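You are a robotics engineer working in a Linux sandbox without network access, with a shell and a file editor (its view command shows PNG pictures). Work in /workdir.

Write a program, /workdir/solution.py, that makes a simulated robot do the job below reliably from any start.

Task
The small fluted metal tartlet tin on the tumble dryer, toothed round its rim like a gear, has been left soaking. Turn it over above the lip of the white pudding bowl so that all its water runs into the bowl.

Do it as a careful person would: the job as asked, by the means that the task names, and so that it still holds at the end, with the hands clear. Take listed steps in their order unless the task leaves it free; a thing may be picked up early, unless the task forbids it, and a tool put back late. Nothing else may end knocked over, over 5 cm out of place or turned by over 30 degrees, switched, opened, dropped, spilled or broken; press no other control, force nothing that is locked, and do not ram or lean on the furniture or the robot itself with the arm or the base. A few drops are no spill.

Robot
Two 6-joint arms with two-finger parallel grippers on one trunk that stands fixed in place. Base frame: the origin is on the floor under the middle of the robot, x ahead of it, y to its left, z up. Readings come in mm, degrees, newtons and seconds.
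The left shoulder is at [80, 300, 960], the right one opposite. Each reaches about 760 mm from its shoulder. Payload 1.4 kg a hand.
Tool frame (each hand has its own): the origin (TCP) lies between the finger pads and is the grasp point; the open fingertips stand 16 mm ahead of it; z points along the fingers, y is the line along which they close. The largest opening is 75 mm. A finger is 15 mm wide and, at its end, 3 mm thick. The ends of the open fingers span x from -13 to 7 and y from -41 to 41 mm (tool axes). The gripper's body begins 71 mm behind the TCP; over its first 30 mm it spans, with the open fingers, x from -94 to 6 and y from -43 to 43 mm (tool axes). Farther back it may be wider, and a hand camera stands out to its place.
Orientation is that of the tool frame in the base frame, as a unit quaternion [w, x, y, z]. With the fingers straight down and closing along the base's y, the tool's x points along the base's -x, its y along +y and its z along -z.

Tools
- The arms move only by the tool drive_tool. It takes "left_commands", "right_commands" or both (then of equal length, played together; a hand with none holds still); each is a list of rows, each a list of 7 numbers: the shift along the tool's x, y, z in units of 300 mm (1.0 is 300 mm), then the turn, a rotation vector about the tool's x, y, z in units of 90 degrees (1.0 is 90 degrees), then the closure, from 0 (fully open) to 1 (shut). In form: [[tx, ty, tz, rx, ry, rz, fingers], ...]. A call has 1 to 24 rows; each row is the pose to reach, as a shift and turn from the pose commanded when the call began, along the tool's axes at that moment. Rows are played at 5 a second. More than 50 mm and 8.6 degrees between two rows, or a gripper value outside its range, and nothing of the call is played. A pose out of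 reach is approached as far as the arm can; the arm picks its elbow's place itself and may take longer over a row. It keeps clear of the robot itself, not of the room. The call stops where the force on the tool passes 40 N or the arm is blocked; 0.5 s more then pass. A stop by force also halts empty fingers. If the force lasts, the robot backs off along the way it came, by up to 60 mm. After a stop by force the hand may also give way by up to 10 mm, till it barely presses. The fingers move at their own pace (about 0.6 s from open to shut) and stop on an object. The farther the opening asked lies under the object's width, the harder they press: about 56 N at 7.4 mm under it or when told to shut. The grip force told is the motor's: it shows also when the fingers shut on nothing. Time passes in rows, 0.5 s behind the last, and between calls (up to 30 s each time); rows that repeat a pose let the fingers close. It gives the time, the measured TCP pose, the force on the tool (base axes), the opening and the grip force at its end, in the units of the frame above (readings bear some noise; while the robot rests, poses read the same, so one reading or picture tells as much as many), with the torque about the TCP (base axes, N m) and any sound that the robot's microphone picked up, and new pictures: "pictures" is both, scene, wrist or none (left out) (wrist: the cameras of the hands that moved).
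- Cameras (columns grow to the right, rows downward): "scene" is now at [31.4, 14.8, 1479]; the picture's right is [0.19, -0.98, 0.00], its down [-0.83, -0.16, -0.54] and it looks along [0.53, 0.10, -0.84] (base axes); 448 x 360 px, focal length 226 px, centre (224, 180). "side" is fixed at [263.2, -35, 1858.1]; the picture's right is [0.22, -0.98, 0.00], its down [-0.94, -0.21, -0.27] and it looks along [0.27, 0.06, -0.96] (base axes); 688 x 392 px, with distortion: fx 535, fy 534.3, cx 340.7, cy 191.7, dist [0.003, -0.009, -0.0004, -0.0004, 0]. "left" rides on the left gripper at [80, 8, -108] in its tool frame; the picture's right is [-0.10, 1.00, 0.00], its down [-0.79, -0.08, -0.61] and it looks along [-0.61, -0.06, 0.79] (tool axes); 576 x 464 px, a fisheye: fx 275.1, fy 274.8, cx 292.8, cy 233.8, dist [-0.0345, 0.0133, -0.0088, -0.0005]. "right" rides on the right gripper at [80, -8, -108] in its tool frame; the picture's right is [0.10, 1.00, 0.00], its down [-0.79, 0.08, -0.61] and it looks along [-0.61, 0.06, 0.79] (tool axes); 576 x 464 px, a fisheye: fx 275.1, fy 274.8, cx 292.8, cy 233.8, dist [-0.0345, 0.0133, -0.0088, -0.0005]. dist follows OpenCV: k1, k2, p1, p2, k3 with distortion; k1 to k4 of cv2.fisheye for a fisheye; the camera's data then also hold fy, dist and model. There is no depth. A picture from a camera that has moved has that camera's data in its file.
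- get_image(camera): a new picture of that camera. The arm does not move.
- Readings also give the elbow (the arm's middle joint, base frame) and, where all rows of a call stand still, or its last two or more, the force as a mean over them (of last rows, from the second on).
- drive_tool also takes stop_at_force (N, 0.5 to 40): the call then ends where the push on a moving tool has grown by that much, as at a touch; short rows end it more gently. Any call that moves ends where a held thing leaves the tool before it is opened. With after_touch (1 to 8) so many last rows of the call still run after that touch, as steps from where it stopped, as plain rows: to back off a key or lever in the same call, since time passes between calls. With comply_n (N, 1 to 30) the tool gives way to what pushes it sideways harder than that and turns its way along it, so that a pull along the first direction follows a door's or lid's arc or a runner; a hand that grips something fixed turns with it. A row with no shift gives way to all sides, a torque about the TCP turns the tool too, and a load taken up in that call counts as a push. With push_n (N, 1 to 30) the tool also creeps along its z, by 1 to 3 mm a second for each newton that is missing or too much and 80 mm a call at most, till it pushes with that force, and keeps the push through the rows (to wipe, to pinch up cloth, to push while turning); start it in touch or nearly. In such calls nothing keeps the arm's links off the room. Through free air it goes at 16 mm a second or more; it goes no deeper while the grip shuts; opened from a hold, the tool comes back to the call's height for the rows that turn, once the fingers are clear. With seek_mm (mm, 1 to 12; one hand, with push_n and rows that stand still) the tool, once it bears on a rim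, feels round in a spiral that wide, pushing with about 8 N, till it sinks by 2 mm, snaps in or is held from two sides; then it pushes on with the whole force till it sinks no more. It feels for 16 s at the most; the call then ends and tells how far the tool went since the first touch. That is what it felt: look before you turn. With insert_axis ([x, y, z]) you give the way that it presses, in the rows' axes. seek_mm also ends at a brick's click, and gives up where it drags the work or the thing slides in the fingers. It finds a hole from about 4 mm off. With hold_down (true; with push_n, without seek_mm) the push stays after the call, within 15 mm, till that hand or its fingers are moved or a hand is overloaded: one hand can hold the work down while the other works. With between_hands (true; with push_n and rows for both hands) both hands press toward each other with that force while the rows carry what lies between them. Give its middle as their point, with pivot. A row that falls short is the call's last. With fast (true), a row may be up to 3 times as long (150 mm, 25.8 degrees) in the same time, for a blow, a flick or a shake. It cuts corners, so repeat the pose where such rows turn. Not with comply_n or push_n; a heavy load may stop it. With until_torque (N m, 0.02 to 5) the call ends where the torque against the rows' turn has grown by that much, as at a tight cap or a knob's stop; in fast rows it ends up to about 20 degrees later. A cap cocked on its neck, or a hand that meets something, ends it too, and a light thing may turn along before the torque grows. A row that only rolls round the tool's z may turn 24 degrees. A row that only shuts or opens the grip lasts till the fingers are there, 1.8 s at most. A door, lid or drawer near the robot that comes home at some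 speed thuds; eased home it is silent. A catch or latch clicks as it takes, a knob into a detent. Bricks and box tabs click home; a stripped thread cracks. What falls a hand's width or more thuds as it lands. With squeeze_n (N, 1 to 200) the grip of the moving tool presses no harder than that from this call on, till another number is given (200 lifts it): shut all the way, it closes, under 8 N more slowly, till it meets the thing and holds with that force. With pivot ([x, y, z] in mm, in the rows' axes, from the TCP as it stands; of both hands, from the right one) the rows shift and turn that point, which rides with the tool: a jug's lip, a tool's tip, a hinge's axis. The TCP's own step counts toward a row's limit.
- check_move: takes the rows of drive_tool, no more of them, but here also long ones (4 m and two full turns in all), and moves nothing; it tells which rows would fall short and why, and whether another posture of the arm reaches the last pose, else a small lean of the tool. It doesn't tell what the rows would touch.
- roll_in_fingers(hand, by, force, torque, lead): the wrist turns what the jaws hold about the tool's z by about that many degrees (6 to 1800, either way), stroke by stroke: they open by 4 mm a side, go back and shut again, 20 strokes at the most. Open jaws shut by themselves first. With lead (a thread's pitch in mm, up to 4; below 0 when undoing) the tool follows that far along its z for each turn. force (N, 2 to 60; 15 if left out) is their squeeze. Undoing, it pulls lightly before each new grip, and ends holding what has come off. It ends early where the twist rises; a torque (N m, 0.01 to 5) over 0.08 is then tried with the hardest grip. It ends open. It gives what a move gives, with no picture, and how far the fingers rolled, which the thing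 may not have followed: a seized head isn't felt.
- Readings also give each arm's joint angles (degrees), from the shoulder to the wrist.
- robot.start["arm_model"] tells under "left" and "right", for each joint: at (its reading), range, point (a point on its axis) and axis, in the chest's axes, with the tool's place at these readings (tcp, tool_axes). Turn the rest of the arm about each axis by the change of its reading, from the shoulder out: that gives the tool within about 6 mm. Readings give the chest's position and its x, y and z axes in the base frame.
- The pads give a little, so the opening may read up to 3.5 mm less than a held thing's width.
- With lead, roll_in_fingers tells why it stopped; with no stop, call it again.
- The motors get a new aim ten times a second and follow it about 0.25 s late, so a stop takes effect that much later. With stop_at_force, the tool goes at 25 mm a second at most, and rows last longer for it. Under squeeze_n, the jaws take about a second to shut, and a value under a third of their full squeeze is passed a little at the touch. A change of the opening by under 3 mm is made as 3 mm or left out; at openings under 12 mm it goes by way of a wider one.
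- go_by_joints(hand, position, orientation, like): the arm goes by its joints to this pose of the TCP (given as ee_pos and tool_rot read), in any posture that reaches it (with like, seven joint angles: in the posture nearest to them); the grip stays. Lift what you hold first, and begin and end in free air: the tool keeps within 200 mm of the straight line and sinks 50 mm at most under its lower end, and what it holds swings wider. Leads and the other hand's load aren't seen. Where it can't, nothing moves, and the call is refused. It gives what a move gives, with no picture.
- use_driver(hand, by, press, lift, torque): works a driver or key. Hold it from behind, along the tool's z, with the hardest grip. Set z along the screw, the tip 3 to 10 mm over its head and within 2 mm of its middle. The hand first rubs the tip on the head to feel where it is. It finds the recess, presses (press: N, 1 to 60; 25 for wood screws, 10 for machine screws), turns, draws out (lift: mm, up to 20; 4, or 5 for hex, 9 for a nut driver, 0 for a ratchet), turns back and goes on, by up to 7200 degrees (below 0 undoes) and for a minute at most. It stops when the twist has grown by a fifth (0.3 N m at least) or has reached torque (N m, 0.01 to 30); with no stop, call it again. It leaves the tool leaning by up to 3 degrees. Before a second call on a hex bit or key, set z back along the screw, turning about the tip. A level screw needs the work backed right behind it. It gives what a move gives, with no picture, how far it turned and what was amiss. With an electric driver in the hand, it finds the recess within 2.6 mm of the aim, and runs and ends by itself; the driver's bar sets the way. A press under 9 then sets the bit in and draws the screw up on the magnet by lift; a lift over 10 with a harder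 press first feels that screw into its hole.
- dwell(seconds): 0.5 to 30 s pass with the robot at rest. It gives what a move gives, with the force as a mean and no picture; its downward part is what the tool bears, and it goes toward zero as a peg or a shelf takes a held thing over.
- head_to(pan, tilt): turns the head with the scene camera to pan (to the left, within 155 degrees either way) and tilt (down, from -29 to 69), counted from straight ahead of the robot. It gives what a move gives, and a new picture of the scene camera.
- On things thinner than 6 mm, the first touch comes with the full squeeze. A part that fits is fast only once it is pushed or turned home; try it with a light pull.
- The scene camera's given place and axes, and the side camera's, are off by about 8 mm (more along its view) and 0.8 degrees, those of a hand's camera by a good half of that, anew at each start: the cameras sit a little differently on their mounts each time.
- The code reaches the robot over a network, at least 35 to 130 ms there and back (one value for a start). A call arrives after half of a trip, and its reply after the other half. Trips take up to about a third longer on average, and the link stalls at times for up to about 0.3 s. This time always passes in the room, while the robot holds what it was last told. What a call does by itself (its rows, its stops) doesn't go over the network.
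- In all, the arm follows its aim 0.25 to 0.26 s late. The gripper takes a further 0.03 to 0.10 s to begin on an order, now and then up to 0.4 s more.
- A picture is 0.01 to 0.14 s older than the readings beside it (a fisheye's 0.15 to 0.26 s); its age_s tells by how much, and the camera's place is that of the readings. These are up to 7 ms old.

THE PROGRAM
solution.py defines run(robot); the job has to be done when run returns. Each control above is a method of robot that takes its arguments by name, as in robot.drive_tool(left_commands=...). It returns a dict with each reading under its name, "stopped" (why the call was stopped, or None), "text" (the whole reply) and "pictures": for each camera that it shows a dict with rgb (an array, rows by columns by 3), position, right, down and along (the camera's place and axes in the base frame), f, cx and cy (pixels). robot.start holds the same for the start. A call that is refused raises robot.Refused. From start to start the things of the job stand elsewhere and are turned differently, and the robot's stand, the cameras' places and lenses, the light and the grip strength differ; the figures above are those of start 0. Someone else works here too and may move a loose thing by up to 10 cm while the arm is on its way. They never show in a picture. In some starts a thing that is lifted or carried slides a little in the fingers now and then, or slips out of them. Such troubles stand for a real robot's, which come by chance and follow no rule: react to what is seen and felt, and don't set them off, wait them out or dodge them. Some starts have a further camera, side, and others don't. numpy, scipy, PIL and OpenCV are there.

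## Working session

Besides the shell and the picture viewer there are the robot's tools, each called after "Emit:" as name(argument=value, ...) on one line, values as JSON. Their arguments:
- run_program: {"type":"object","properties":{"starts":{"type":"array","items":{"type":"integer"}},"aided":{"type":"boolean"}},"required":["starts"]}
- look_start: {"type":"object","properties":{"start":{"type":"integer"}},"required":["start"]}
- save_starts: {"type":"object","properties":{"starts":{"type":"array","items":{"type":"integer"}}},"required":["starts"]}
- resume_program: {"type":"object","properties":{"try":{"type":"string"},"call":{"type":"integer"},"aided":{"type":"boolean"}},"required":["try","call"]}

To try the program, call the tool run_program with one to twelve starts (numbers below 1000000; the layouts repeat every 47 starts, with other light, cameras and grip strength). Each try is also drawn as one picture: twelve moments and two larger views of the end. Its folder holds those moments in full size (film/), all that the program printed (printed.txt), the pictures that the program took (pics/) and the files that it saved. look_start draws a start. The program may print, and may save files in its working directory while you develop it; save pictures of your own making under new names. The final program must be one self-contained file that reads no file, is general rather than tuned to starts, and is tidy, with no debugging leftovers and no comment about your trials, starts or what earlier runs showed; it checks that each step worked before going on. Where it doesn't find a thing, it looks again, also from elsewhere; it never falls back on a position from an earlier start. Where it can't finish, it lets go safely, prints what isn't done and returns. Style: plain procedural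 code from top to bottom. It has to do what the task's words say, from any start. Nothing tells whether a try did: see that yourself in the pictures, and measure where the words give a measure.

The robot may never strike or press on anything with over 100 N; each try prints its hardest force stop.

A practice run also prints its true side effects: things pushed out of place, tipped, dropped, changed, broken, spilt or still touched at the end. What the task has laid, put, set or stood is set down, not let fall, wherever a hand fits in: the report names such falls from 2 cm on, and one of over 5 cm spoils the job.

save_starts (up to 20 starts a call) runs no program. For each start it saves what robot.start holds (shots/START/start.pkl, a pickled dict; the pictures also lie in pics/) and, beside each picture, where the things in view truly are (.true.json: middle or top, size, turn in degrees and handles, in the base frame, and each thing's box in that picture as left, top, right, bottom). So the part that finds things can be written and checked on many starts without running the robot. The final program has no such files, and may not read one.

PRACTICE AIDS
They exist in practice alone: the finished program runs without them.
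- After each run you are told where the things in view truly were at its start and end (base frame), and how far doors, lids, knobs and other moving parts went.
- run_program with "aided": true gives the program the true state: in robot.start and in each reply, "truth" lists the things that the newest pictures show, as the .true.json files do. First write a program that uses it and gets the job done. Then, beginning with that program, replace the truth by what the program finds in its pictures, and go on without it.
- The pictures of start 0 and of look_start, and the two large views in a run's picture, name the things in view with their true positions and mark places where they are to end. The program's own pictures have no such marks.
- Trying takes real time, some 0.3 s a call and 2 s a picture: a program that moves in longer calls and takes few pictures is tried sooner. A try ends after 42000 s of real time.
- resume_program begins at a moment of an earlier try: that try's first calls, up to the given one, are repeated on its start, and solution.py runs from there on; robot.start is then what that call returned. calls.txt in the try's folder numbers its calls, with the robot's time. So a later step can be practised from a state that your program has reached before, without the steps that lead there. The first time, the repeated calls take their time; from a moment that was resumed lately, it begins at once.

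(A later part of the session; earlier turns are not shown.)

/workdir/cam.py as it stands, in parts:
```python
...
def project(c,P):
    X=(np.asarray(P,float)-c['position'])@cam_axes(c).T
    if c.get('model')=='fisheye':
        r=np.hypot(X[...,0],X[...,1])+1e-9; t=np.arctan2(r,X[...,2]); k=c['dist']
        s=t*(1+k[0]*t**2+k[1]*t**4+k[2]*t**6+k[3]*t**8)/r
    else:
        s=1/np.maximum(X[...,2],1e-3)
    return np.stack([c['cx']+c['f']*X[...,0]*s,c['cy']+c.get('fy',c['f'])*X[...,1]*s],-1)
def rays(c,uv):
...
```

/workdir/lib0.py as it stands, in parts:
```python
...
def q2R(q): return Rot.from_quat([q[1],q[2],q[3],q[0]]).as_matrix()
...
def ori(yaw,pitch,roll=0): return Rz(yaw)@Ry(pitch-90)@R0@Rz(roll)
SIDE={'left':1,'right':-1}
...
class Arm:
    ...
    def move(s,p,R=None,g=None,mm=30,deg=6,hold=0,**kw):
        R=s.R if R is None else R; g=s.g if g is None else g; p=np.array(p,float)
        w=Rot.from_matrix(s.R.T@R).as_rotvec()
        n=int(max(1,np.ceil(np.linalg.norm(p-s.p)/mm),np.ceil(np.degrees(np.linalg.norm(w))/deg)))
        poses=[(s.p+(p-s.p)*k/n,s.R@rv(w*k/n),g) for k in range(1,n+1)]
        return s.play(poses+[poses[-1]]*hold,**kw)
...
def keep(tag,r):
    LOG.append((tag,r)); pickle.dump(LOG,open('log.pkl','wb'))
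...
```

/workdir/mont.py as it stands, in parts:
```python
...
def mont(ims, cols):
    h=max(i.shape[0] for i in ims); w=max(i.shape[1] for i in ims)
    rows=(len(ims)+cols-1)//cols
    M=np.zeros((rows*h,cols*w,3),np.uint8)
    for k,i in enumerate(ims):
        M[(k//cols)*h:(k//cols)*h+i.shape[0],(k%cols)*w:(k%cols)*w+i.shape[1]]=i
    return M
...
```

View /workdir/v/a.png

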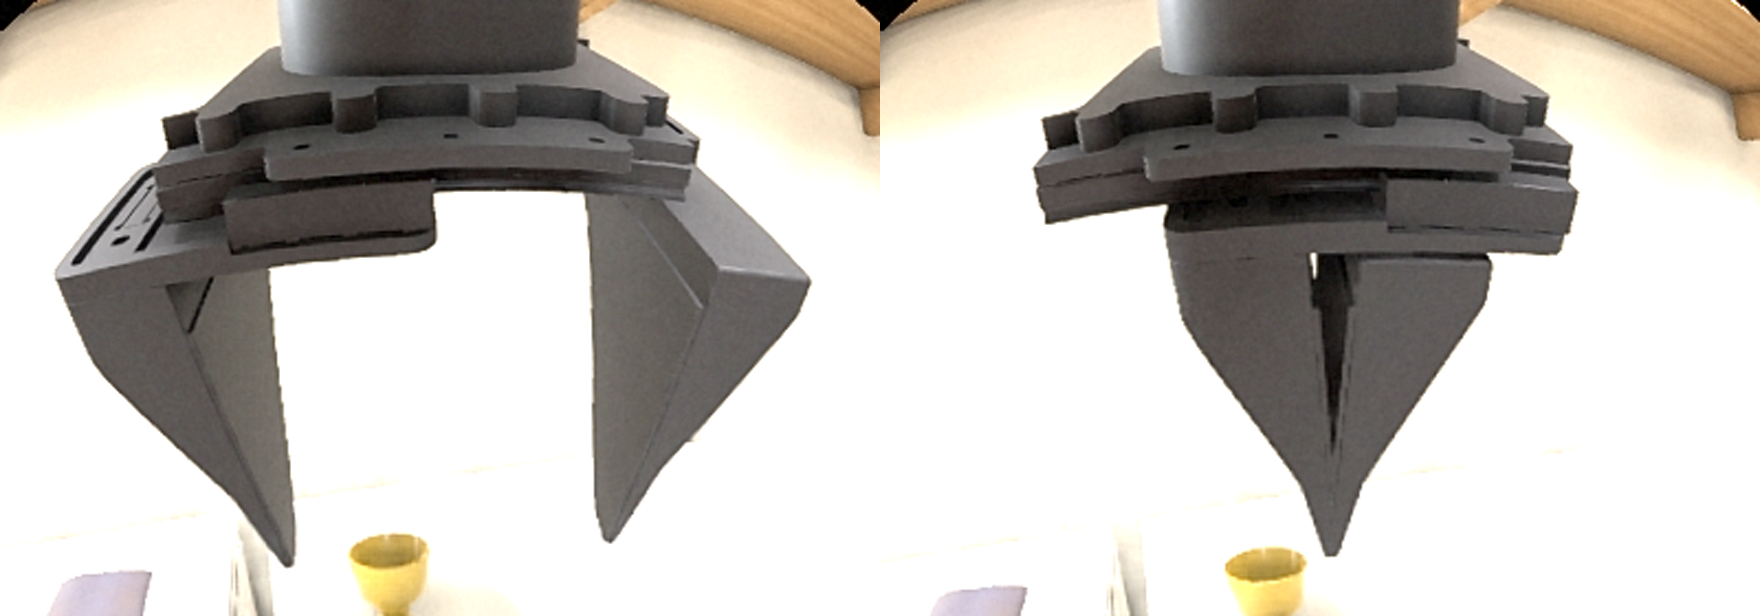

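```bash
cd /workdir; cat > tips.py <<'E'
from cam import *; from lib0 import *
def tool_cam(r,hand,c=None):
    c=dict(c or r['pictures'][hand]); p=np.array(r[hand+'_ee_pos']); R=q2R(r[hand+'_tool_rot'])
    c['position']=R.T@(c['position']-p)
    for k in ('right','down','along'): c[k]=R.T@c[k]
    return c
def find_tips(c):
    g=c['rgb'].astype(np.float32).mean(2); out=[]
    for y in (-39,39):
        u,v=project(c,[7,y,6]); u0,v0=int(u)-22,int(v)-22
        w=cv2.resize(g[v0:v0+60,u0:u0+44],None,fx=4,fy=4,interpolation=cv2.INTER_CUBIC)
        dark=np.percentile(w[-60:],20); th=dark+0.35*(np.percentile(w[:160],70)-dark)
        n,lab=cv2.connectedComponents((w<th).astype(np.uint8))
        ids=lab[-1][lab[-1]>0]; m=lab==np.bincount(ids).argmax()
        rows=np.where(m.any(1))[0]; top=rows[0]
        uu=np.where(m[top+8])[0].mean()
        out.append([u0+(uu+.5)/4-.5,v0+top/4-.5])
    return np.array(out)
if __name__=='__main__':
    LOG=dict(pickle.load(open('runs/004_start0/log.pkl','rb')))
    c=tool_cam(LOG['a130'],'left'); print(c['position'])
    def px(X,Y): return [575-(80+X/2.2),463-Y/2.2]
    for n,a,b in [('R top',(810,280),(610,258)),('R knee',(797,313),(604,305)),('L top',(56,275),(285,228)),('L knee',(100,365),(302,320)),('Ltip',(288,567),(446,556)),('Rtip',(609,542),(456,556)),('R in',(722,268),(476,262))]:
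        d1,d2=rays(c,px(*a)),rays(c,px(*b)); s=np.sign(d1[1]-d2[1])
        t=np.linalg.lstsq(np.stack([d1,-d2],1),np.array([0,37.5*s,0]),rcond=None)[0]
        print(n,c['position']+t[0]*d1)
    for h in SIDE:
        Q=[]
        for i in range(60):
            S=pickle.load(open(f'shots/{i}/start.pkl','rb')); c=tool_cam(S,h)
            t=find_tips(c); d=rays(c,t)
            k=78/(d[1,1]/d[1,2]-d[0,1]/d[0,2]); P=c['position']+k*d/d[:,2:]
            Q.append([*t.ravel(),*P.mean(0),P[1,0]-P[0,0],*c['position'],c['f'],c['cx'],c['cy'],S[h+'_finger_gap']])
        Q=np.array(Q); print(h); print(np.median(Q,0)); print(1.48*np.median(abs(Q-np.median(Q,0)),0)); print(Q[:6])
E
python3 tips.py
```

```text
[  79.4    8.1 -108.1]
R top [  5.7 -60.3 -66.3]
R knee [  5.2 -60.8 -58.9]
L top [  1.9  60.3 -72.2]
L knee [ -0.3  60.6 -51.9]
Ltip [ 2.8 38.1 10.7]
Rtip [  3.2 -39.2  10.5]
R in [  7.8 -40.4 -68. ]
left
[ 219.2  206.9  364.3  194.1    6.8   -0.6   15.9   -0.1   79.8    7.7 -108.2  275.1  292.8  233.8   75. ]
[5.7 5.  6.6 6.1 3.7 3.4 6.5 0.5 0.5 0.5 0.2 0.  0.  0.  0. ]
[[ 218.   216.5  364.5  205.2    2.8   -0.6   11.2   -0.4   79.4    8.2 -108.2  275.1  292.8  233.8   75. ]
 [ 214.   204.8  359.2  194.     7.5   -3.6   15.6   -1.3   79.4    7.2 -108.3  275.1  292.8  233.8   75. ]
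 [ 217.4  210.8  354.6  199.5    0.9   -4.    21.1   -0.1   79.7    8.2 -108.4  275.1  292.8  233.8   75. ]
 [ 227.5  210.5  376.6  199.2    6.4    4.9   10.7   -0.6   79.4    7.6 -108.4  275.1  292.8  233.8   75.1]
 [ 216.9  209.8  359.9  198.     4.1   -2.9   16.1   -0.4   79.2    7.8 -108.3  275.1  292.8  233.8   75.1]
 [ 221.2  213.5  357.6  203.    -2.2   -3.2   23.    -0.5   78.9    7.1 -106.6  275.1  292.8  233.8   74.9]]
right
[ 226.3  182.5  362.7  208.     4.7    1.4   21.7   -3.    79.8   -7.9 -107.7  275.1  292.8  233.8   75. ]
[7.7 3.  5.4 3.5 4.3 2.8 9.3 6.5 0.4 0.4 0.2 0.  0.  0.  0. ]
[[ 221.1  199.   362.2  210.2    3.1   -0.2   18.2    0.3   80.2   -7.5 -107.9  275.1  292.8  233.8   75. ]
 [ 225.6  180.5  363.2  208.     6.6    1.7   22.8  -10.1   79.4   -7.4 -107.9  275.1  292.8  233.8   75. ]
 [ 209.4  195.8  357.2  209.     7.9   -5.3   13.1   -0.7   80.4   -7.9 -107.7  275.1  292.8  233.8   75. ]
 [ 229.2  196.2  366.2  207.     2.3    3.4   23.3    0.6   79.8   -7.6 -107.6  275.1  292.8  233.8   75.1]
 [ 218.1  201.2  371.   213.2    8.     0.7    7.7    0.2   79.6   -7.8 -107.5  275.1  292.8  233.8   75.1]
 [ 234.4  180.5  358.8  208.2   -1.5    3.2   36.7  -12.    79.2   -8.4 -107.9  275.1  292.8  233.8   74.9]]
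```

```bash
cd /workdir; cat > e4.py <<'E'
def run(robot):
    L=Arm(robot,'left'); Rr=Arm(robot,'right')
    for A in (L,Rr):
        s=SIDE[A.hand]
        A.move(A.p+[-20,0,90],mm=45)
        A.move([400,400*s,1060],ori(10*s,45),mm=45,deg=8)
        r=A.robot.get_image(camera=A.hand); rr=dict(A.last); rr.update(pictures=r['pictures'],hand=A.hand); keep(A.hand,rr)
    r=robot.head_to(pan=-3,tilt=48); keep('head',r)
E
cat lib0.py e4.py > solution.py
```

```text
(no output)
```

Emit:
run_program(starts=[54,58,9,42], aided=true)

```text
start 54: the program ran to its end; ended at 8 s after 7 calls; force stops 0; side effects: none; picture: runs/007_start54/film.png
truly, at the start (base frame, mm): tartlet tin middle [504.0, 84.0, 863.0], turned 178.0 degrees; pudding bowl middle [506.0, -116.0, 880.0], turned 31.0 degrees; tumble dryer start button middle [394.0, -285.0, 760.0], slid to -0.0 (shut 0.0, open 2.0); washing machine start button middle [414.0, 345.0, 760.0], slid to -0.0 (shut 0.0, open 2.0); tumble dryer power button middle [394.0, -180.0, 760.0], slid to -0.0 (shut 0.0, open 2.0); washing machine power button middle [414.0, 450.0, 760.0], slid to -0.0 (shut 0.0, open 2.0); tumble dryer water tank middle [468.0, 158.0, 768.0], slid to 0.0 (shut 0.0, open 200.0); tumble dryer program dial middle [386.0, -25.0, 776.0], turned to -0.0 degrees (shut 0.0, open 315.0); sock middle [669.0, 448.0, 855.0], its own corners (two of the hem, then the upper outer ends) [[526.0, 577.0, 859.0], [603.0, 386.0, 852.0], [850.0, 363.0, 853.0], [849.0, 443.0, 855.0]], the middle of its top edge [621.0, 468.0, 852.0], 100% lying open; washing machine program dial middle [406.0, 605.0, 776.0], turned to -0.0 degrees (shut 0.0, open 315.0); egg cup middle [815.0, 150.0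, 877.0], turned -180.0 degrees
truly, at the end (base frame, mm): tartlet tin middle [504.0, 84.0, 863.0], turned 178.0 degrees; pudding bowl middle [506.0, -116.0, 880.0], turned 31.0 degrees; washing machine power button middle [414.0, 450.0, 760.0], slid to -0.0 (shut 0.0, open 2.0); washing machine start button middle [414.0, 345.0, 760.0], slid to -0.0 (shut 0.0, open 2.0); tumble dryer start button middle [394.0, -285.0, 760.0], slid to -0.0 (shut 0.0, open 2.0); sock middle [669.0, 448.0, 855.0], its own corners (two of the hem, then the upper outer ends) [[526.0, 577.0, 859.0], [603.0, 386.0, 852.0], [850.0, 363.0, 853.0], [849.0, 443.0, 855.0]], the middle of its top edge [621.0, 468.0, 852.0], 100% lying open; washing machine program dial middle [406.0, 605.0, 776.0], turned to -0.0 degrees (shut 0.0, open 315.0); tumble dryer power button middle [394.0, -180.0, 760.0], slid to -0.0 (shut 0.0, open 2.0); tumble dryer water tank middle [468.0, 158.0, 768.0], slid to 0.0 (shut 0.0, open 200.0)
truly, parts that move: tumble dryer start button slides from 0 (shut) to 2 (open) mm: -0 at the start, -0 to -0 on the way, -0 at the end; washing machine start button slides from 0 (shut) to 2 (open) mm: -0 at the start, -0 to -0 on the way, -0 at the end; tumble dryer power button slides from 0 (shut) to 2 (open) mm: -0 at the start, -0 to -0 on the way, -0 at the end; washing machine power button slides from 0 (shut) to 2 (open) mm: -0 at the start, -0 to -0 on the way, -0 at the end; tumble dryer water tank slides from 0 (shut) to 200 (open) mm: 0 at the start, 0 to 0 on the way, 0 at the end; tumble dryer program dial turns from 0 (shut) to 315 (open) degrees: -0 at the start, -0 to -0 on the way, -0 at the end; washing machine program dial turns from 0 (shut) to 315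 (open) degrees: -0 at the start, -0 to -0 on the way, -0 at the end

start 58: the program ran to its end; ended at 8 s after 7 calls; force stops 0; side effects: none; picture: runs/007_start58/film.png
truly, at the start (base frame, mm): tartlet tin middle [440.0, 33.0, 863.0], turned -137.0 degrees; pudding bowl middle [477.0, -213.0, 880.0], turned -10.0 degrees; washing machine start button middle [364.0, 295.0, 760.0], slid to -0.0 (shut 0.0, open 2.0); tumble dryer start button middle [344.0, -335.0, 760.0], slid to -0.0 (shut 0.0, open 2.0); tumble dryer power button middle [344.0, -230.0, 760.0], slid to -0.0 (shut 0.0, open 2.0); washing machine power button middle [364.0, 400.0, 760.0], slid to -0.0 (shut 0.0, open 2.0); tumble dryer water tank middle [418.0, 108.0, 768.0], slid to 0.0 (shut 0.0, open 200.0); sock middle [619.0, 398.0, 855.0], its own corners (two of the hem, then the upper outer ends) [[476.0, 527.0, 859.0], [553.0, 336.0, 852.0], [800.0, 313.0, 853.0], [799.0, 393.0, 855.0]], the middle of its top edge [571.0, 418.0, 852.0], 100% lying open; tumble dryer program dial middle [336.0, -75.0, 776.0], turned to -0.0 degrees (shut 0.0, open 315.0); washing machine program dial middle [356.0, 555.0, 776.0], turned to -0.0 degrees (shut 0.0, open 315.0); egg cup middle [731.0, 100.0, 877.0], turned -180.0 degrees; sock middle [619.0, 668.0, 855.0], its own corners (two of the hem, then the upper outer ends) [[476.0, 797.0, 859.0], [553.0, 606.0, 852.0], [800.0, 583.0, 853.0], [799.0, 663.0, 855.0]], the middle of its top edge [571.0, 688.0, 852.0], 100% lying open
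truly, at the end (base frame, mm): tartlet tin middle [440.0, 33.0, 863.0], turned -137.0 degrees; pudding bowl middle [477.0, -213.0, 880.0], turned -10.0 degrees; washing machine power button middle [364.0, 400.0, 760.0], slid to -0.0 (shut 0.0, open 2.0); sock middle [619.0, 398.0, 855.0], its own corners (two of the hem, then the upper outer ends) [[476.0, 527.0, 859.0], [553.0, 336.0, 852.0], [800.0, 313.0, 853.0], [799.0, 393.0, 855.0]], the middle of its top edge [571.0, 418.0, 852.0], 100% lying open; washing machine program dial middle [356.0, 555.0, 776.0], turned to -0.0 degrees (shut 0.0, open 315.0); tumble dryer power button middle [344.0, -230.0, 760.0], slid to -0.0 (shut 0.0, open 2.0); sock middle [619.0, 668.0, 855.0], its own corners (two of the hem, then the upper outer ends) [[476.0, 797.0, 859.0], [553.0, 606.0, 852.0], [800.0, 583.0, 853.0], [799.0, 663.0, 855.0]], the middle of its top edge [571.0, 688.0, 852.0], 100% lying open; tumble dryer water tank middle [418.0, 108.0, 768.0], slid to 0.0 (shut 0.0, open 200.0); tumble dryer program dial middle [336.0, -75.0, 776.0], turned to -0.0 degrees (shut 0.0, open 315.0); washing machine soap drawer middle [447.0, 736.0, 770.0], slid to 0.0 (shut 0.0, open 200.0)
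truly, parts that move: washing machine start button slides from 0 (shut) to 2 (open) mm: -0 at the start, -0 to -0 on the way, -0 at the end; tumble dryer start button slides from 0 (shut) to 2 (open) mm: -0 at the start, -0 to -0 on the way, -0 at the end; tumble dryer power button slides from 0 (shut) to 2 (open) mm: -0 at the start, -0 to -0 on the way, -0 at the end; washing machine power button slides from 0 (shut) to 2 (open) mm: -0 at the start, -0 to -0 on the way, -0 at the end; tumble dryer water tank slides from 0 (shut) to 200 (open) mm: 0 at the start, 0 to 0 on the way, 0 at the end; tumble dryer program dial turns from 0 (shut) to 315 (open) degrees: -0 at the start, -0 to -0 on the way, -0 at the end; washing machine program dial turns from 0 (shut) to 315 (open) degrees: -0 at the start, -0 to -0 on the way, -0 at the end; washing machine soap drawer slides from 0 (shut) to 200 (open) mm: 0 at the start, 0 to 0 on the way, 0 at the end

start 9: the program ran to its end; ended at 8 s after 7 calls; force stops 0; side effects: none; picture: runs/007_start9/film.png
truly, at the start (base frame, mm): tartlet tin middle [715.0, 84.0, 863.0], turned 160.0 degrees; pudding bowl middle [784.0, -85.0, 880.0], turned -70.0 degrees; tumble dryer start button middle [344.0, -285.0, 760.0], slid to -0.0 (shut 0.0, open 2.0); washing machine start button middle [364.0, 345.0, 760.0], slid to -0.0 (shut 0.0, open 2.0); tumble dryer power button middle [344.0, -180.0, 760.0], slid to -0.0 (shut 0.0, open 2.0); tumble dryer water tank middle [418.0, 158.0, 768.0], slid to 0.0 (shut 0.0, open 200.0); washing machine power button middle [364.0, 450.0, 760.0], slid to -0.0 (shut 0.0, open 2.0); sock middle [619.0, 448.0, 855.0], its own corners (two of the hem, then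 the upper outer ends) [[476.0, 577.0, 859.0], [553.0, 386.0, 852.0], [800.0, 363.0, 853.0], [799.0, 443.0, 855.0]], the middle of its top edge [571.0, 468.0, 852.0], 100% lying open; tumble dryer program dial middle [336.0, -25.0, 776.0], turned to -0.0 degrees (shut 0.0, open 315.0); washing machine program dial middle [356.0, 605.0, 776.0], turned to -0.0 degrees (shut 0.0, open 315.0)
truly, at the end (base frame, mm): tartlet tin middle [715.0, 84.0, 863.0], turned 160.0 degrees; pudding bowl middle [784.0, -85.0, 880.0], turned -70.0 degrees; washing machine power button middle [364.0, 450.0, 760.0], slid to -0.0 (shut 0.0, open 2.0); sock middle [619.0, 448.0, 855.0], its own corners (two of the hem, then the upper outer ends) [[476.0, 577.0, 859.0], [553.0, 386.0, 852.0], [800.0, 363.0, 853.0], [799.0, 443.0, 855.0]], the middle of its top edge [571.0, 468.0, 852.0], 100% lying open; washing machine program dial middle [356.0, 605.0, 776.0], turned to -0.0 degrees (shut 0.0, open 315.0); tumble dryer water tank middle [418.0, 158.0, 768.0], slid to 0.0 (shut 0.0, open 200.0); sock middle [619.0, 718.0, 855.0], its own corners (two of the hem, then the upper outer ends) [[476.0, 847.0, 859.0], [553.0, 656.0, 852.0], [800.0, 633.0, 853.0], [799.0, 713.0, 855.0]], the middle of its top edge [571.0, 738.0, 852.0], 100% lying open
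truly, parts that move: tumble dryer start button slides from 0 (shut) to 2 (open) mm: -0 at the start, -0 to -0 on the way, -0 at the end; washing machine start button slides from 0 (shut) to 2 (open) mm: -0 at the start, -0 to -0 on the way, -0 at the end; tumble dryer power button slides from 0 (shut) to 2 (open) mm: -0 at the start, -0 to -0 on the way, -0 at the end; tumble dryer water tank slides from 0 (shut) to 200 (open) mm: 0 at the start, 0 to 0 on the way, 0 at the end; washing machine power button slides from 0 (shut) to 2 (open) mm: -0 at the start, -0 to -0 on the way, -0 at the end; tumble dryer program dial turns from 0 (shut) to 315 (open) degrees: -0 at the start, -0 to -0 on the way, -0 at the end; washing machine program dial turns from 0 (shut) to 315 (open) degrees: -0 at the start, -0 to -0 on the way, -0 at the end

start 42: the program ran to its end; ended at 7 s after 7 calls; force stops 0; side effects: none; picture: runs/007_start42/film.png
truly, at the start (base frame, mm): tartlet tin middle [739.0, 178.0, 863.0], turned 97.0 degrees; pudding bowl middle [745.0, -288.0, 880.0], turned -17.0 degrees; washing machine start button middle [414.0, 295.0, 760.0], slid to -0.0 (shut 0.0, open 2.0); tumble dryer start button middle [394.0, -335.0, 760.0], slid to -0.0 (shut 0.0, open 2.0); tumble dryer power button middle [394.0, -230.0, 760.0], slid to -0.0 (shut 0.0, open 2.0); washing machine power button middle [414.0, 400.0, 760.0], slid to -0.0 (shut 0.0, open 2.0); tumble dryer water tank middle [468.0, 108.0, 768.0], slid to 0.0 (shut 0.0, open 200.0); tumble dryer program dial middle [386.0, -75.0, 776.0], turned to -0.0 degrees (shut 0.0, open 315.0); washing machine program dial middle [406.0, 555.0, 776.0], turned to -0.0 degrees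 (shut 0.0, open 315.0); sock middle [669.0, 398.0, 855.0], its own corners (two of the hem, then the upper outer ends) [[526.0, 527.0, 859.0], [603.0, 336.0, 852.0], [850.0, 313.0, 853.0], [849.0, 393.0, 855.0]], the middle of its top edge [621.0, 418.0, 852.0], 100% lying open
truly, at the end (base frame, mm): tartlet tin middle [739.0, 178.0, 863.0], turned 97.0 degrees; pudding bowl middle [745.0, -288.0, 880.0], turned -17.0 degrees; tumble dryer start button middle [394.0, -335.0, 760.0], slid to -0.0 (shut 0.0, open 2.0); washing machine power button middle [414.0, 400.0, 760.0], slid to -0.0 (shut 0.0, open 2.0); washing machine start button middle [414.0, 295.0, 760.0], slid to -0.0 (shut 0.0, open 2.0); washing machine program dial middle [406.0, 555.0, 776.0], turned to -0.0 degrees (shut 0.0, open 315.0); tumble dryer power button middle [394.0, -230.0, 760.0], slid to -0.0 (shut 0.0, open 2.0); sock middle [669.0, 398.0, 855.0], its own corners (two of the hem, then the upper outer ends) [[526.0, 527.0, 859.0], [603.0, 336.0, 852.0], [850.0, 313.0, 853.0], [849.0, 393.0, 855.0]], the middle of its top edge [621.0, 418.0, 852.0], 100% lying open; tumble dryer water tank middle [468.0, 108.0, 768.0], slid to 0.0 (shut 0.0, open 200.0); tumble dryer program dial middle [386.0, -75.0, 776.0], turned to -0.0 degrees (shut 0.0, open 315.0); sock middle [669.0, 668.0, 855.0], its own corners (two of the hem, then the upper outer ends) [[526.0, 797.0, 859.0], [603.0, 606.0, 852.0], [850.0, 583.0, 853.0], [849.0, 663.0, 855.0]], the middle of its top edge [621.0, 688.0, 852.0], 100% lying open
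truly, parts that move: washing machine start button slides from 0 (shut) to 2 (open) mm: -0 at the start, -0 to -0 on the way, -0 at the end; tumble dryer start button slides from 0 (shut) to 2 (open) mm: -0 at the start, -0 to -0 on the way, -0 at the end; tumble dryer power button slides from 0 (shut) to 2 (open) mm: -0 at the start, -0 to -0 on the way, -0 at the end; washing machine power button slides from 0 (shut) to 2 (open) mm: -0 at the start, -0 to -0 on the way, -0 at the end; tumble dryer water tank slides from 0 (shut) to 200 (open) mm: 0 at the start, 0 to 0 on the way, 0 at the end; tumble dryer program dial turns from 0 (shut) to 315 (open) degrees: -0 at the start, -0 to -0 on the way, -0 at the end; washing machine program dial turns from 0 (shut) to 315 (open) degrees: -0 at the start, -0 to -0 on the way, -0 at the end
```

```bash
cd /workdir
python3 - <<'E'
import sys; sys.path.insert(0,'/workdir')
from cam import *; from mont import mont; import pickle
ims=[]
for t in ('head','left','right'):
  for s in (54,58,9,42):
    LOG=dict(pickle.load(open(f'/workdir/runs/007_start{s}/log.pkl','rb')))
    if t=='head': ims.append(LOG[t]['pictures']['scene']['rgb'][...,::-1])
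    else: ims.append(cv2.resize(LOG[t]['pictures'][t]['rgb'][::-1,::-1,::-1],(448,360),interpolation=cv2.INTER_AREA))
cv2.imwrite('/workdir/v/a.png',mont(ims,4))
E
```

```text
(no output)
```

View /workdir/v/a.png

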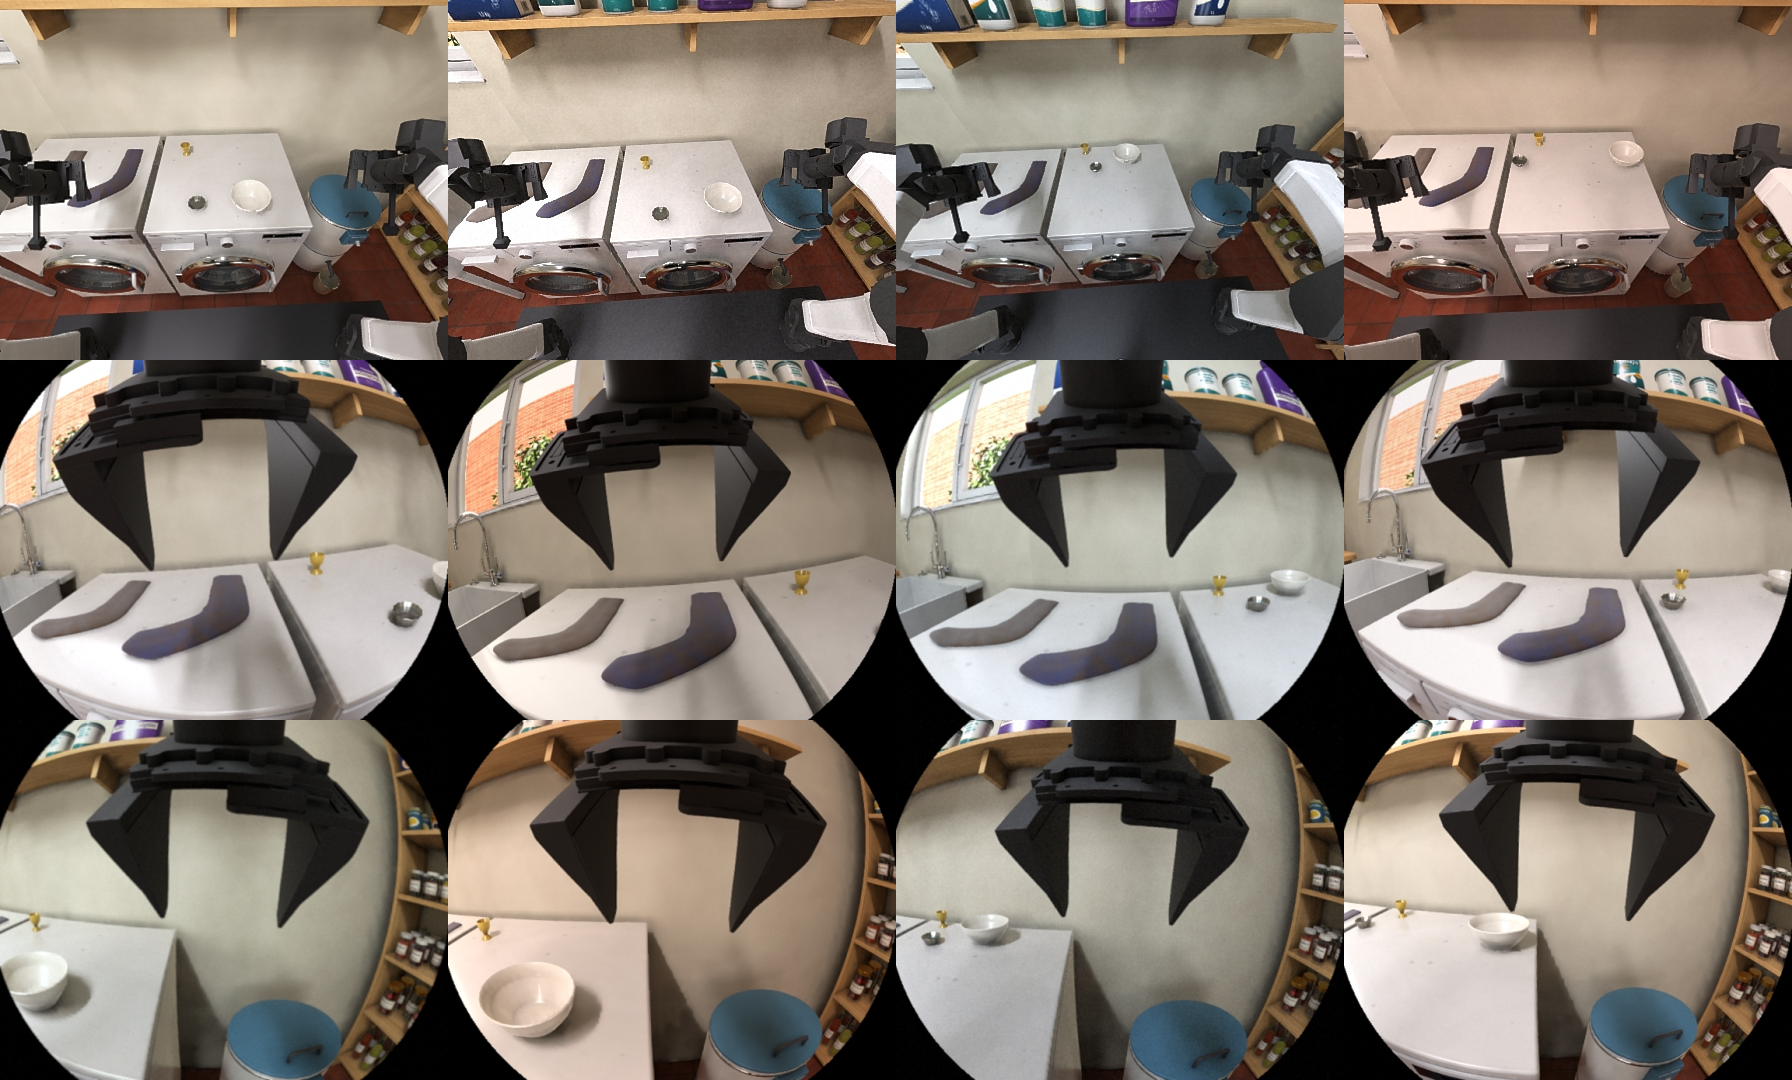

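```bash
cd /workdir; cat > data.py <<'E'
import pickle,glob
from tips import *
def clean_pics():
    out=[]
    for s in (54,58,9,42):
        LOG=dict(pickle.load(open(f'runs/007_start{s}/log.pkl','rb')))
        for h in SIDE: out.append((s,h,tool_cam(LOG[h],h)))
    for s in (1,3,4,5,7,8):
        r=dict(pickle.load(open(f'runs/006_start{s}/log.pkl','rb')))['near0']; out.append((s,r['hand'],tool_cam(r,r['hand'])))
    r=dict(pickle.load(open('runs/004_start0/log.pkl','rb')))['h60']; out.append((0,'left',tool_cam(r,'left')))
    return out
E
python3 - <<'E'
from data import *
import matplotlib
E
python3 - <<'E'
from data import *
P=clean_pics()
for s,h,c in P:
    t=find_tips(c); d=rays(c,t); k=77.5/(d[1,1]/d[1,2]-d[0,1]/d[0,2]); X=c['position']+k*d/d[:,2:]
    print(s,h,X.mean(0),round(X[1,0]-X[0,0],1))
s,h,c=P[-1]
g=c['rgb'].astype(np.float32).mean(2)
t=find_tips(c); d=rays(c,t); k=77.5/(d[1,1]/d[1,2]-d[0,1]/d[0,2]); X=c['position']+k*d/d[:,2:]
c['position']=c['position']-X.mean(0)+[5,0,11]
for side,(u,v) in zip((-1,1),t):
    print('finger',side)
    for dv in (2,5,8,12,16,20,26,32,40,50,60,75,90,105):
        row=g[int(v)+dv]; u0=int(u)+side*int(dv*0.25)
        res=[]
        for dirn in (-side,side):
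            x=u0
            while row[x]<95: x+=dirn
            xs=x-dirn+dirn*(95-row[x-dirn])/(row[x]-row[x-dirn]); res.append(xs)
        di,do=rays(c,[[res[0],int(v)+dv],[res[1],int(v)+dv]])
        pi=c['position']+di*(side*37.5-c['position'][1])/di[1]; po=c['position']+do*(5.5-c['position'][0])/do[0]
        print(dv,pi,po)
E
```

```text
54 left [15.8  5.6  2.4] 0.7
54 right [10.6 -1.9  8.8] 0.0
58 left [ 6.4  0.8 18. ] -0.1
58 right [14.7 -3.5  7.1] 0.6
9 left [ 0.9 -3.1 23.1] 1.1
9 right [ 2.3 -0.7 19.4] 0.5
42 left [ 9.1 -2.3  9.9] 0.3
42 right [ 5.3 -4.1  8.4] 0.1
1 left [ 8.  -3.8 15. ] -1.1
3 left [ 7.   5.3 10.9] 0.1
4 left [ 4.6 -2.9 15.8] 0.2
5 left [-2.6 -3.2 21.9] -0.3
7 left [15.7  1.2 13.6] 1.0
8 left [ 6.  -3.4  9. ] 0.4
0 left [16.3  4.8 -1.9] 9.1
finger -1
2 [ -0.3 -37.5  10.6] [  5.5 -36.8   2.1]
5 [ -2.2 -37.5  10.8] [  5.5 -37.3  -0.1]
8 [ -4.  -37.5  10.8] [  5.5 -37.7  -2.2]
12 [ -6.3 -37.5  10.7] [  5.5 -38.2  -5. ]
16 [ -8.4 -37.5  10.2] [  5.5 -38.6  -7.8]
20 [ -9.8 -37.5   8.8] [  5.5 -39.2 -10.4]
26 [-12.1 -37.5   6.9] [  5.5 -39.8 -14.2]
32 [-14.  -37.5   4.5] [  5.5 -40.5 -17.8]
40 [-16.5 -37.5   1.4] [  5.5 -42.1 -22.3]
50 [-19.7 -37.5  -2.3] [  5.5 -44.3 -27.6]
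60 [-22.6 -37.5  -6.2] [  5.5 -46.8 -32.7]
75 [-27.  -37.5 -12. ] [  5.5 -49.8 -39.9]
90 [-30.2 -37.5 -18.7] [  5.5 -52.9 -46.8]
105 [-34.5 -37.5 -24.4] [  5.5 -55.5 -53.4]
finger 1
2 [10.4 37.5  7.9] [ 5.5 41.5 16.5]
5 [ 9.1 37.5  7.5] [ 5.5 40.6 13.6]
8 [ 7.7 37.5  7.3] [ 5.5 39.9 10.8]
12 [ 18.9  37.5 -15.1] [ 5.5 39.   7.3]
16 [ 6.1 37.5  3.1] [ 5.5 38.1  3.9]
20 [ 17.9  37.5 -18.9] [ 5.5 38.   0.7]
26 [ 0.1 37.5  4.2] [ 5.5 37.7 -4. ]
32 [ 4.3 37.5 -6.7] [ 5.5 36.7 -8.2]
40 [ 21.   37.5 -34.8] [  5.5  35.6 -13.5]
50 [  6.1  37.5 -20.7] [  5.5  31.1 -19.2]
60 [-46.4  37.5  35.2] [  5.5  35.6 -25.5]
75 [-53.   37.5  28.2] [  5.5  38.9 -33.7]
90 [-58.4  37.5  20.1] [  5.5  42.1 -41.3]
105 [-62.5  37.5  11.1] [  5.5  45.  -48.3]Traceback (most recent call last):
  File "<stdin>", line 2, in <module>
ModuleNotFoundError: No module named 'matplotlib'
```

```bash
cd /workdir; python3 - <<'E'
from data import *
P=clean_pics()
for idx in (3,6):
  s,h,c=P[idx]
  g=c['rgb'].astype(np.float32).mean(2)
  t=find_tips(c); d=rays(c,t); k=77.5/(d[1,1]/d[1,2]-d[0,1]/d[0,2]); X=c['position']+k*d/d[:,2:]
  c['position']=c['position']-X.mean(0)+[6.5,0,12.5]
  for dv in (2,6,12,16,20,26,32,40,60,90,105):
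    o=[]
    for side,(u,v) in zip((-1,1),t):
        row=g[int(v)+dv]; u0=int(u)+side*int(dv*0.25)
        res=[]
        for dirn in (-side,side):
            x=u0
            while row[x]<95: x+=dirn
            xs=x-dirn+dirn*(95-row[x-dirn])/(row[x]-row[x-dirn]); res.append(xs)
        di,do=rays(c,[[res[0],int(v)+dv],[res[1],int(v)+dv]])
        pi=c['position']+di*(side*37.5-c['position'][1])/di[1]; po=c['position']+do*(6.5-c['position'][0])/do[0]
        o+=[pi,po]
    print(dv,*o)
E
```

```text
2 [  4.4 -37.5  14.3] [  6.5 -39.7  10.4] [ 5.1 37.5 13.3] [ 6.5 40.3 11.6]
6 [  2.1 -37.5  14.3] [  6.5 -40.4   6.4] [ 2.5 37.5 13.7] [ 6.5 41.2  8.1]
12 [ -1.4 -37.5  14.4] [  6.5 -41.4   0.8] [-1.2 37.5 13.7] [ 6.5 42.   2.9]
16 [ -3.8 -37.5  14.3] [  6.5 -41.8  -2.6] [-3.3 37.5 13.1] [ 6.5 42.4 -0.4]
20 [ -6.1 -37.5  14.1] [  6.5 -42.5  -6. ] [-5.3 37.5 12.3] [ 6.5 43.  -3.5]
26 [ -8.5 -37.5  12. ] [  6.5 -43.3 -10.8] [-7.4 37.5  9.8] [ 6.5 43.8 -8. ]
32 [-10.9 -37.5  10.1] [  6.5 -44.2 -15.3] [-9.3 37.5  7.3] [  6.5  44.6 -12.3]
40 [-13.6 -37.5   6.8] [  6.5 -46.5 -21. ] [-12.   37.5   4. ] [  6.5  46.7 -17.6]
60 [-20.5 -37.5  -0.9] [  6.5 -51.9 -33.9] [-18.4  37.5  -4.1] [  6.5  51.7 -29.6]
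90 [-28.7 -37.5 -14. ] [  6.5 -58.4 -50.5] [-26.3  37.5 -17.1] [  6.5  58.6 -45.6]
105 [-33.  -37.5 -20.1] [  6.5 -59.1 -57.5] [-30.8  37.5 -23. ] [  6.5  61.8 -53. ]
2 [  4.7 -37.5  13.1] [  6.5 -39.9  10.8] [ 5.  37.5 14.2] [ 6.5 39.9 11.4]
6 [  2.2 -37.5  13. ] [  6.5 -40.4   7.1] [ 2.6 37.5 14.2] [ 6.5 40.8  7.4]
12 [ -1.4 -37.5  12.5] [  6.5 -41.3   2. ] [-1.  37.5 14. ] [ 6.5 41.7  1.8]
16 [ -4.  -37.5  12.4] [  6.5 -41.8  -1.3] [-3.9 37.5 14.8] [ 6.5 42.3 -1.7]
20 [ -6.  -37.5  11.4] [  6.5 -42.3  -4.5] [-5.6 37.5 13.4] [ 6.5 43.  -5.1]
26 [ -8.1 -37.5   8.8] [  6.5 -43.   -9. ] [-8.  37.5 11.3] [  6.5  43.9 -10. ]
32 [-10.5 -37.5   6.7] [  6.5 -43.8 -13.4] [-9.9 37.5  8.5] [  6.5  45.  -14.6]
40 [-13.3 -37.5   3.3] [  6.5 -45.6 -18.8] [-12.8  37.5   5.4] [  6.5  47.4 -20.4]
60 [-20.1 -37.5  -5.1] [  6.5 -50.7 -31.2] [-19.2  37.5  -3.2] [  6.5  53.1 -33.7]
90 [-29.2 -37.5 -18.3] [  6.5 -57.5 -47.8] [-26.9  37.5 -17.1] [  6.5  60.  -50.7]
105 [-27.9 -37.5 -28.9] [  6.5 -60.7 -55.6] [-30.4  37.5 -24. ] [  6.5  60.7 -57.8]
```

```bash
cd /workdir
cat > rect.py <<'E'
from cam import *; from mont import mont; import pickle, json, glob
XS=np.arange(250,1101,2.5); YS=np.arange(-500,501,2.5)
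def rect(c,z):
    X,Y=np.meshgrid(XS,YS,indexing='ij'); uv=project(c,np.stack([X,Y,0*X+z],-1)).astype(np.float32)
    return cv2.remap(c['rgb'],uv[...,0],uv[...,1],cv2.INTER_CUBIC)
def truth(i):
    T={}
    for f in glob.glob(f'shots/{i}/pics/*.true.json'):
        for t in json.load(open(f))['things']: T[t['name']]=t
    return T
def scenes():
    out=[]
    for d in sorted(glob.glob('runs/00[67]_start*')):
        s=int(d.split('start')[1]); out.append((s,dict(pickle.load(open(d+'/log.pkl','rb')))['head']['pictures']['scene'],truth(s)))
    for i in range(60): out.append((i,pickle.load(open(f'shots/{i}/start.pkl','rb'))['pictures']['scene'],truth(i)))
    return out
if __name__=='__main__':
    ims=[]
    for s,c,T in scenes()[:12]:
        im=rect(c,850)[...,::-1].copy()
        x=T['tumble dryer start button']['centre'][0]+6; i=int((x-250)/2.5)
        im[i,::12]=(0,0,255)
        ims.append(im[::-1,::-1])
    cv2.imwrite('v/a.png',mont(ims,4))
E
python3 rect.py
```

```text
(no output)
```

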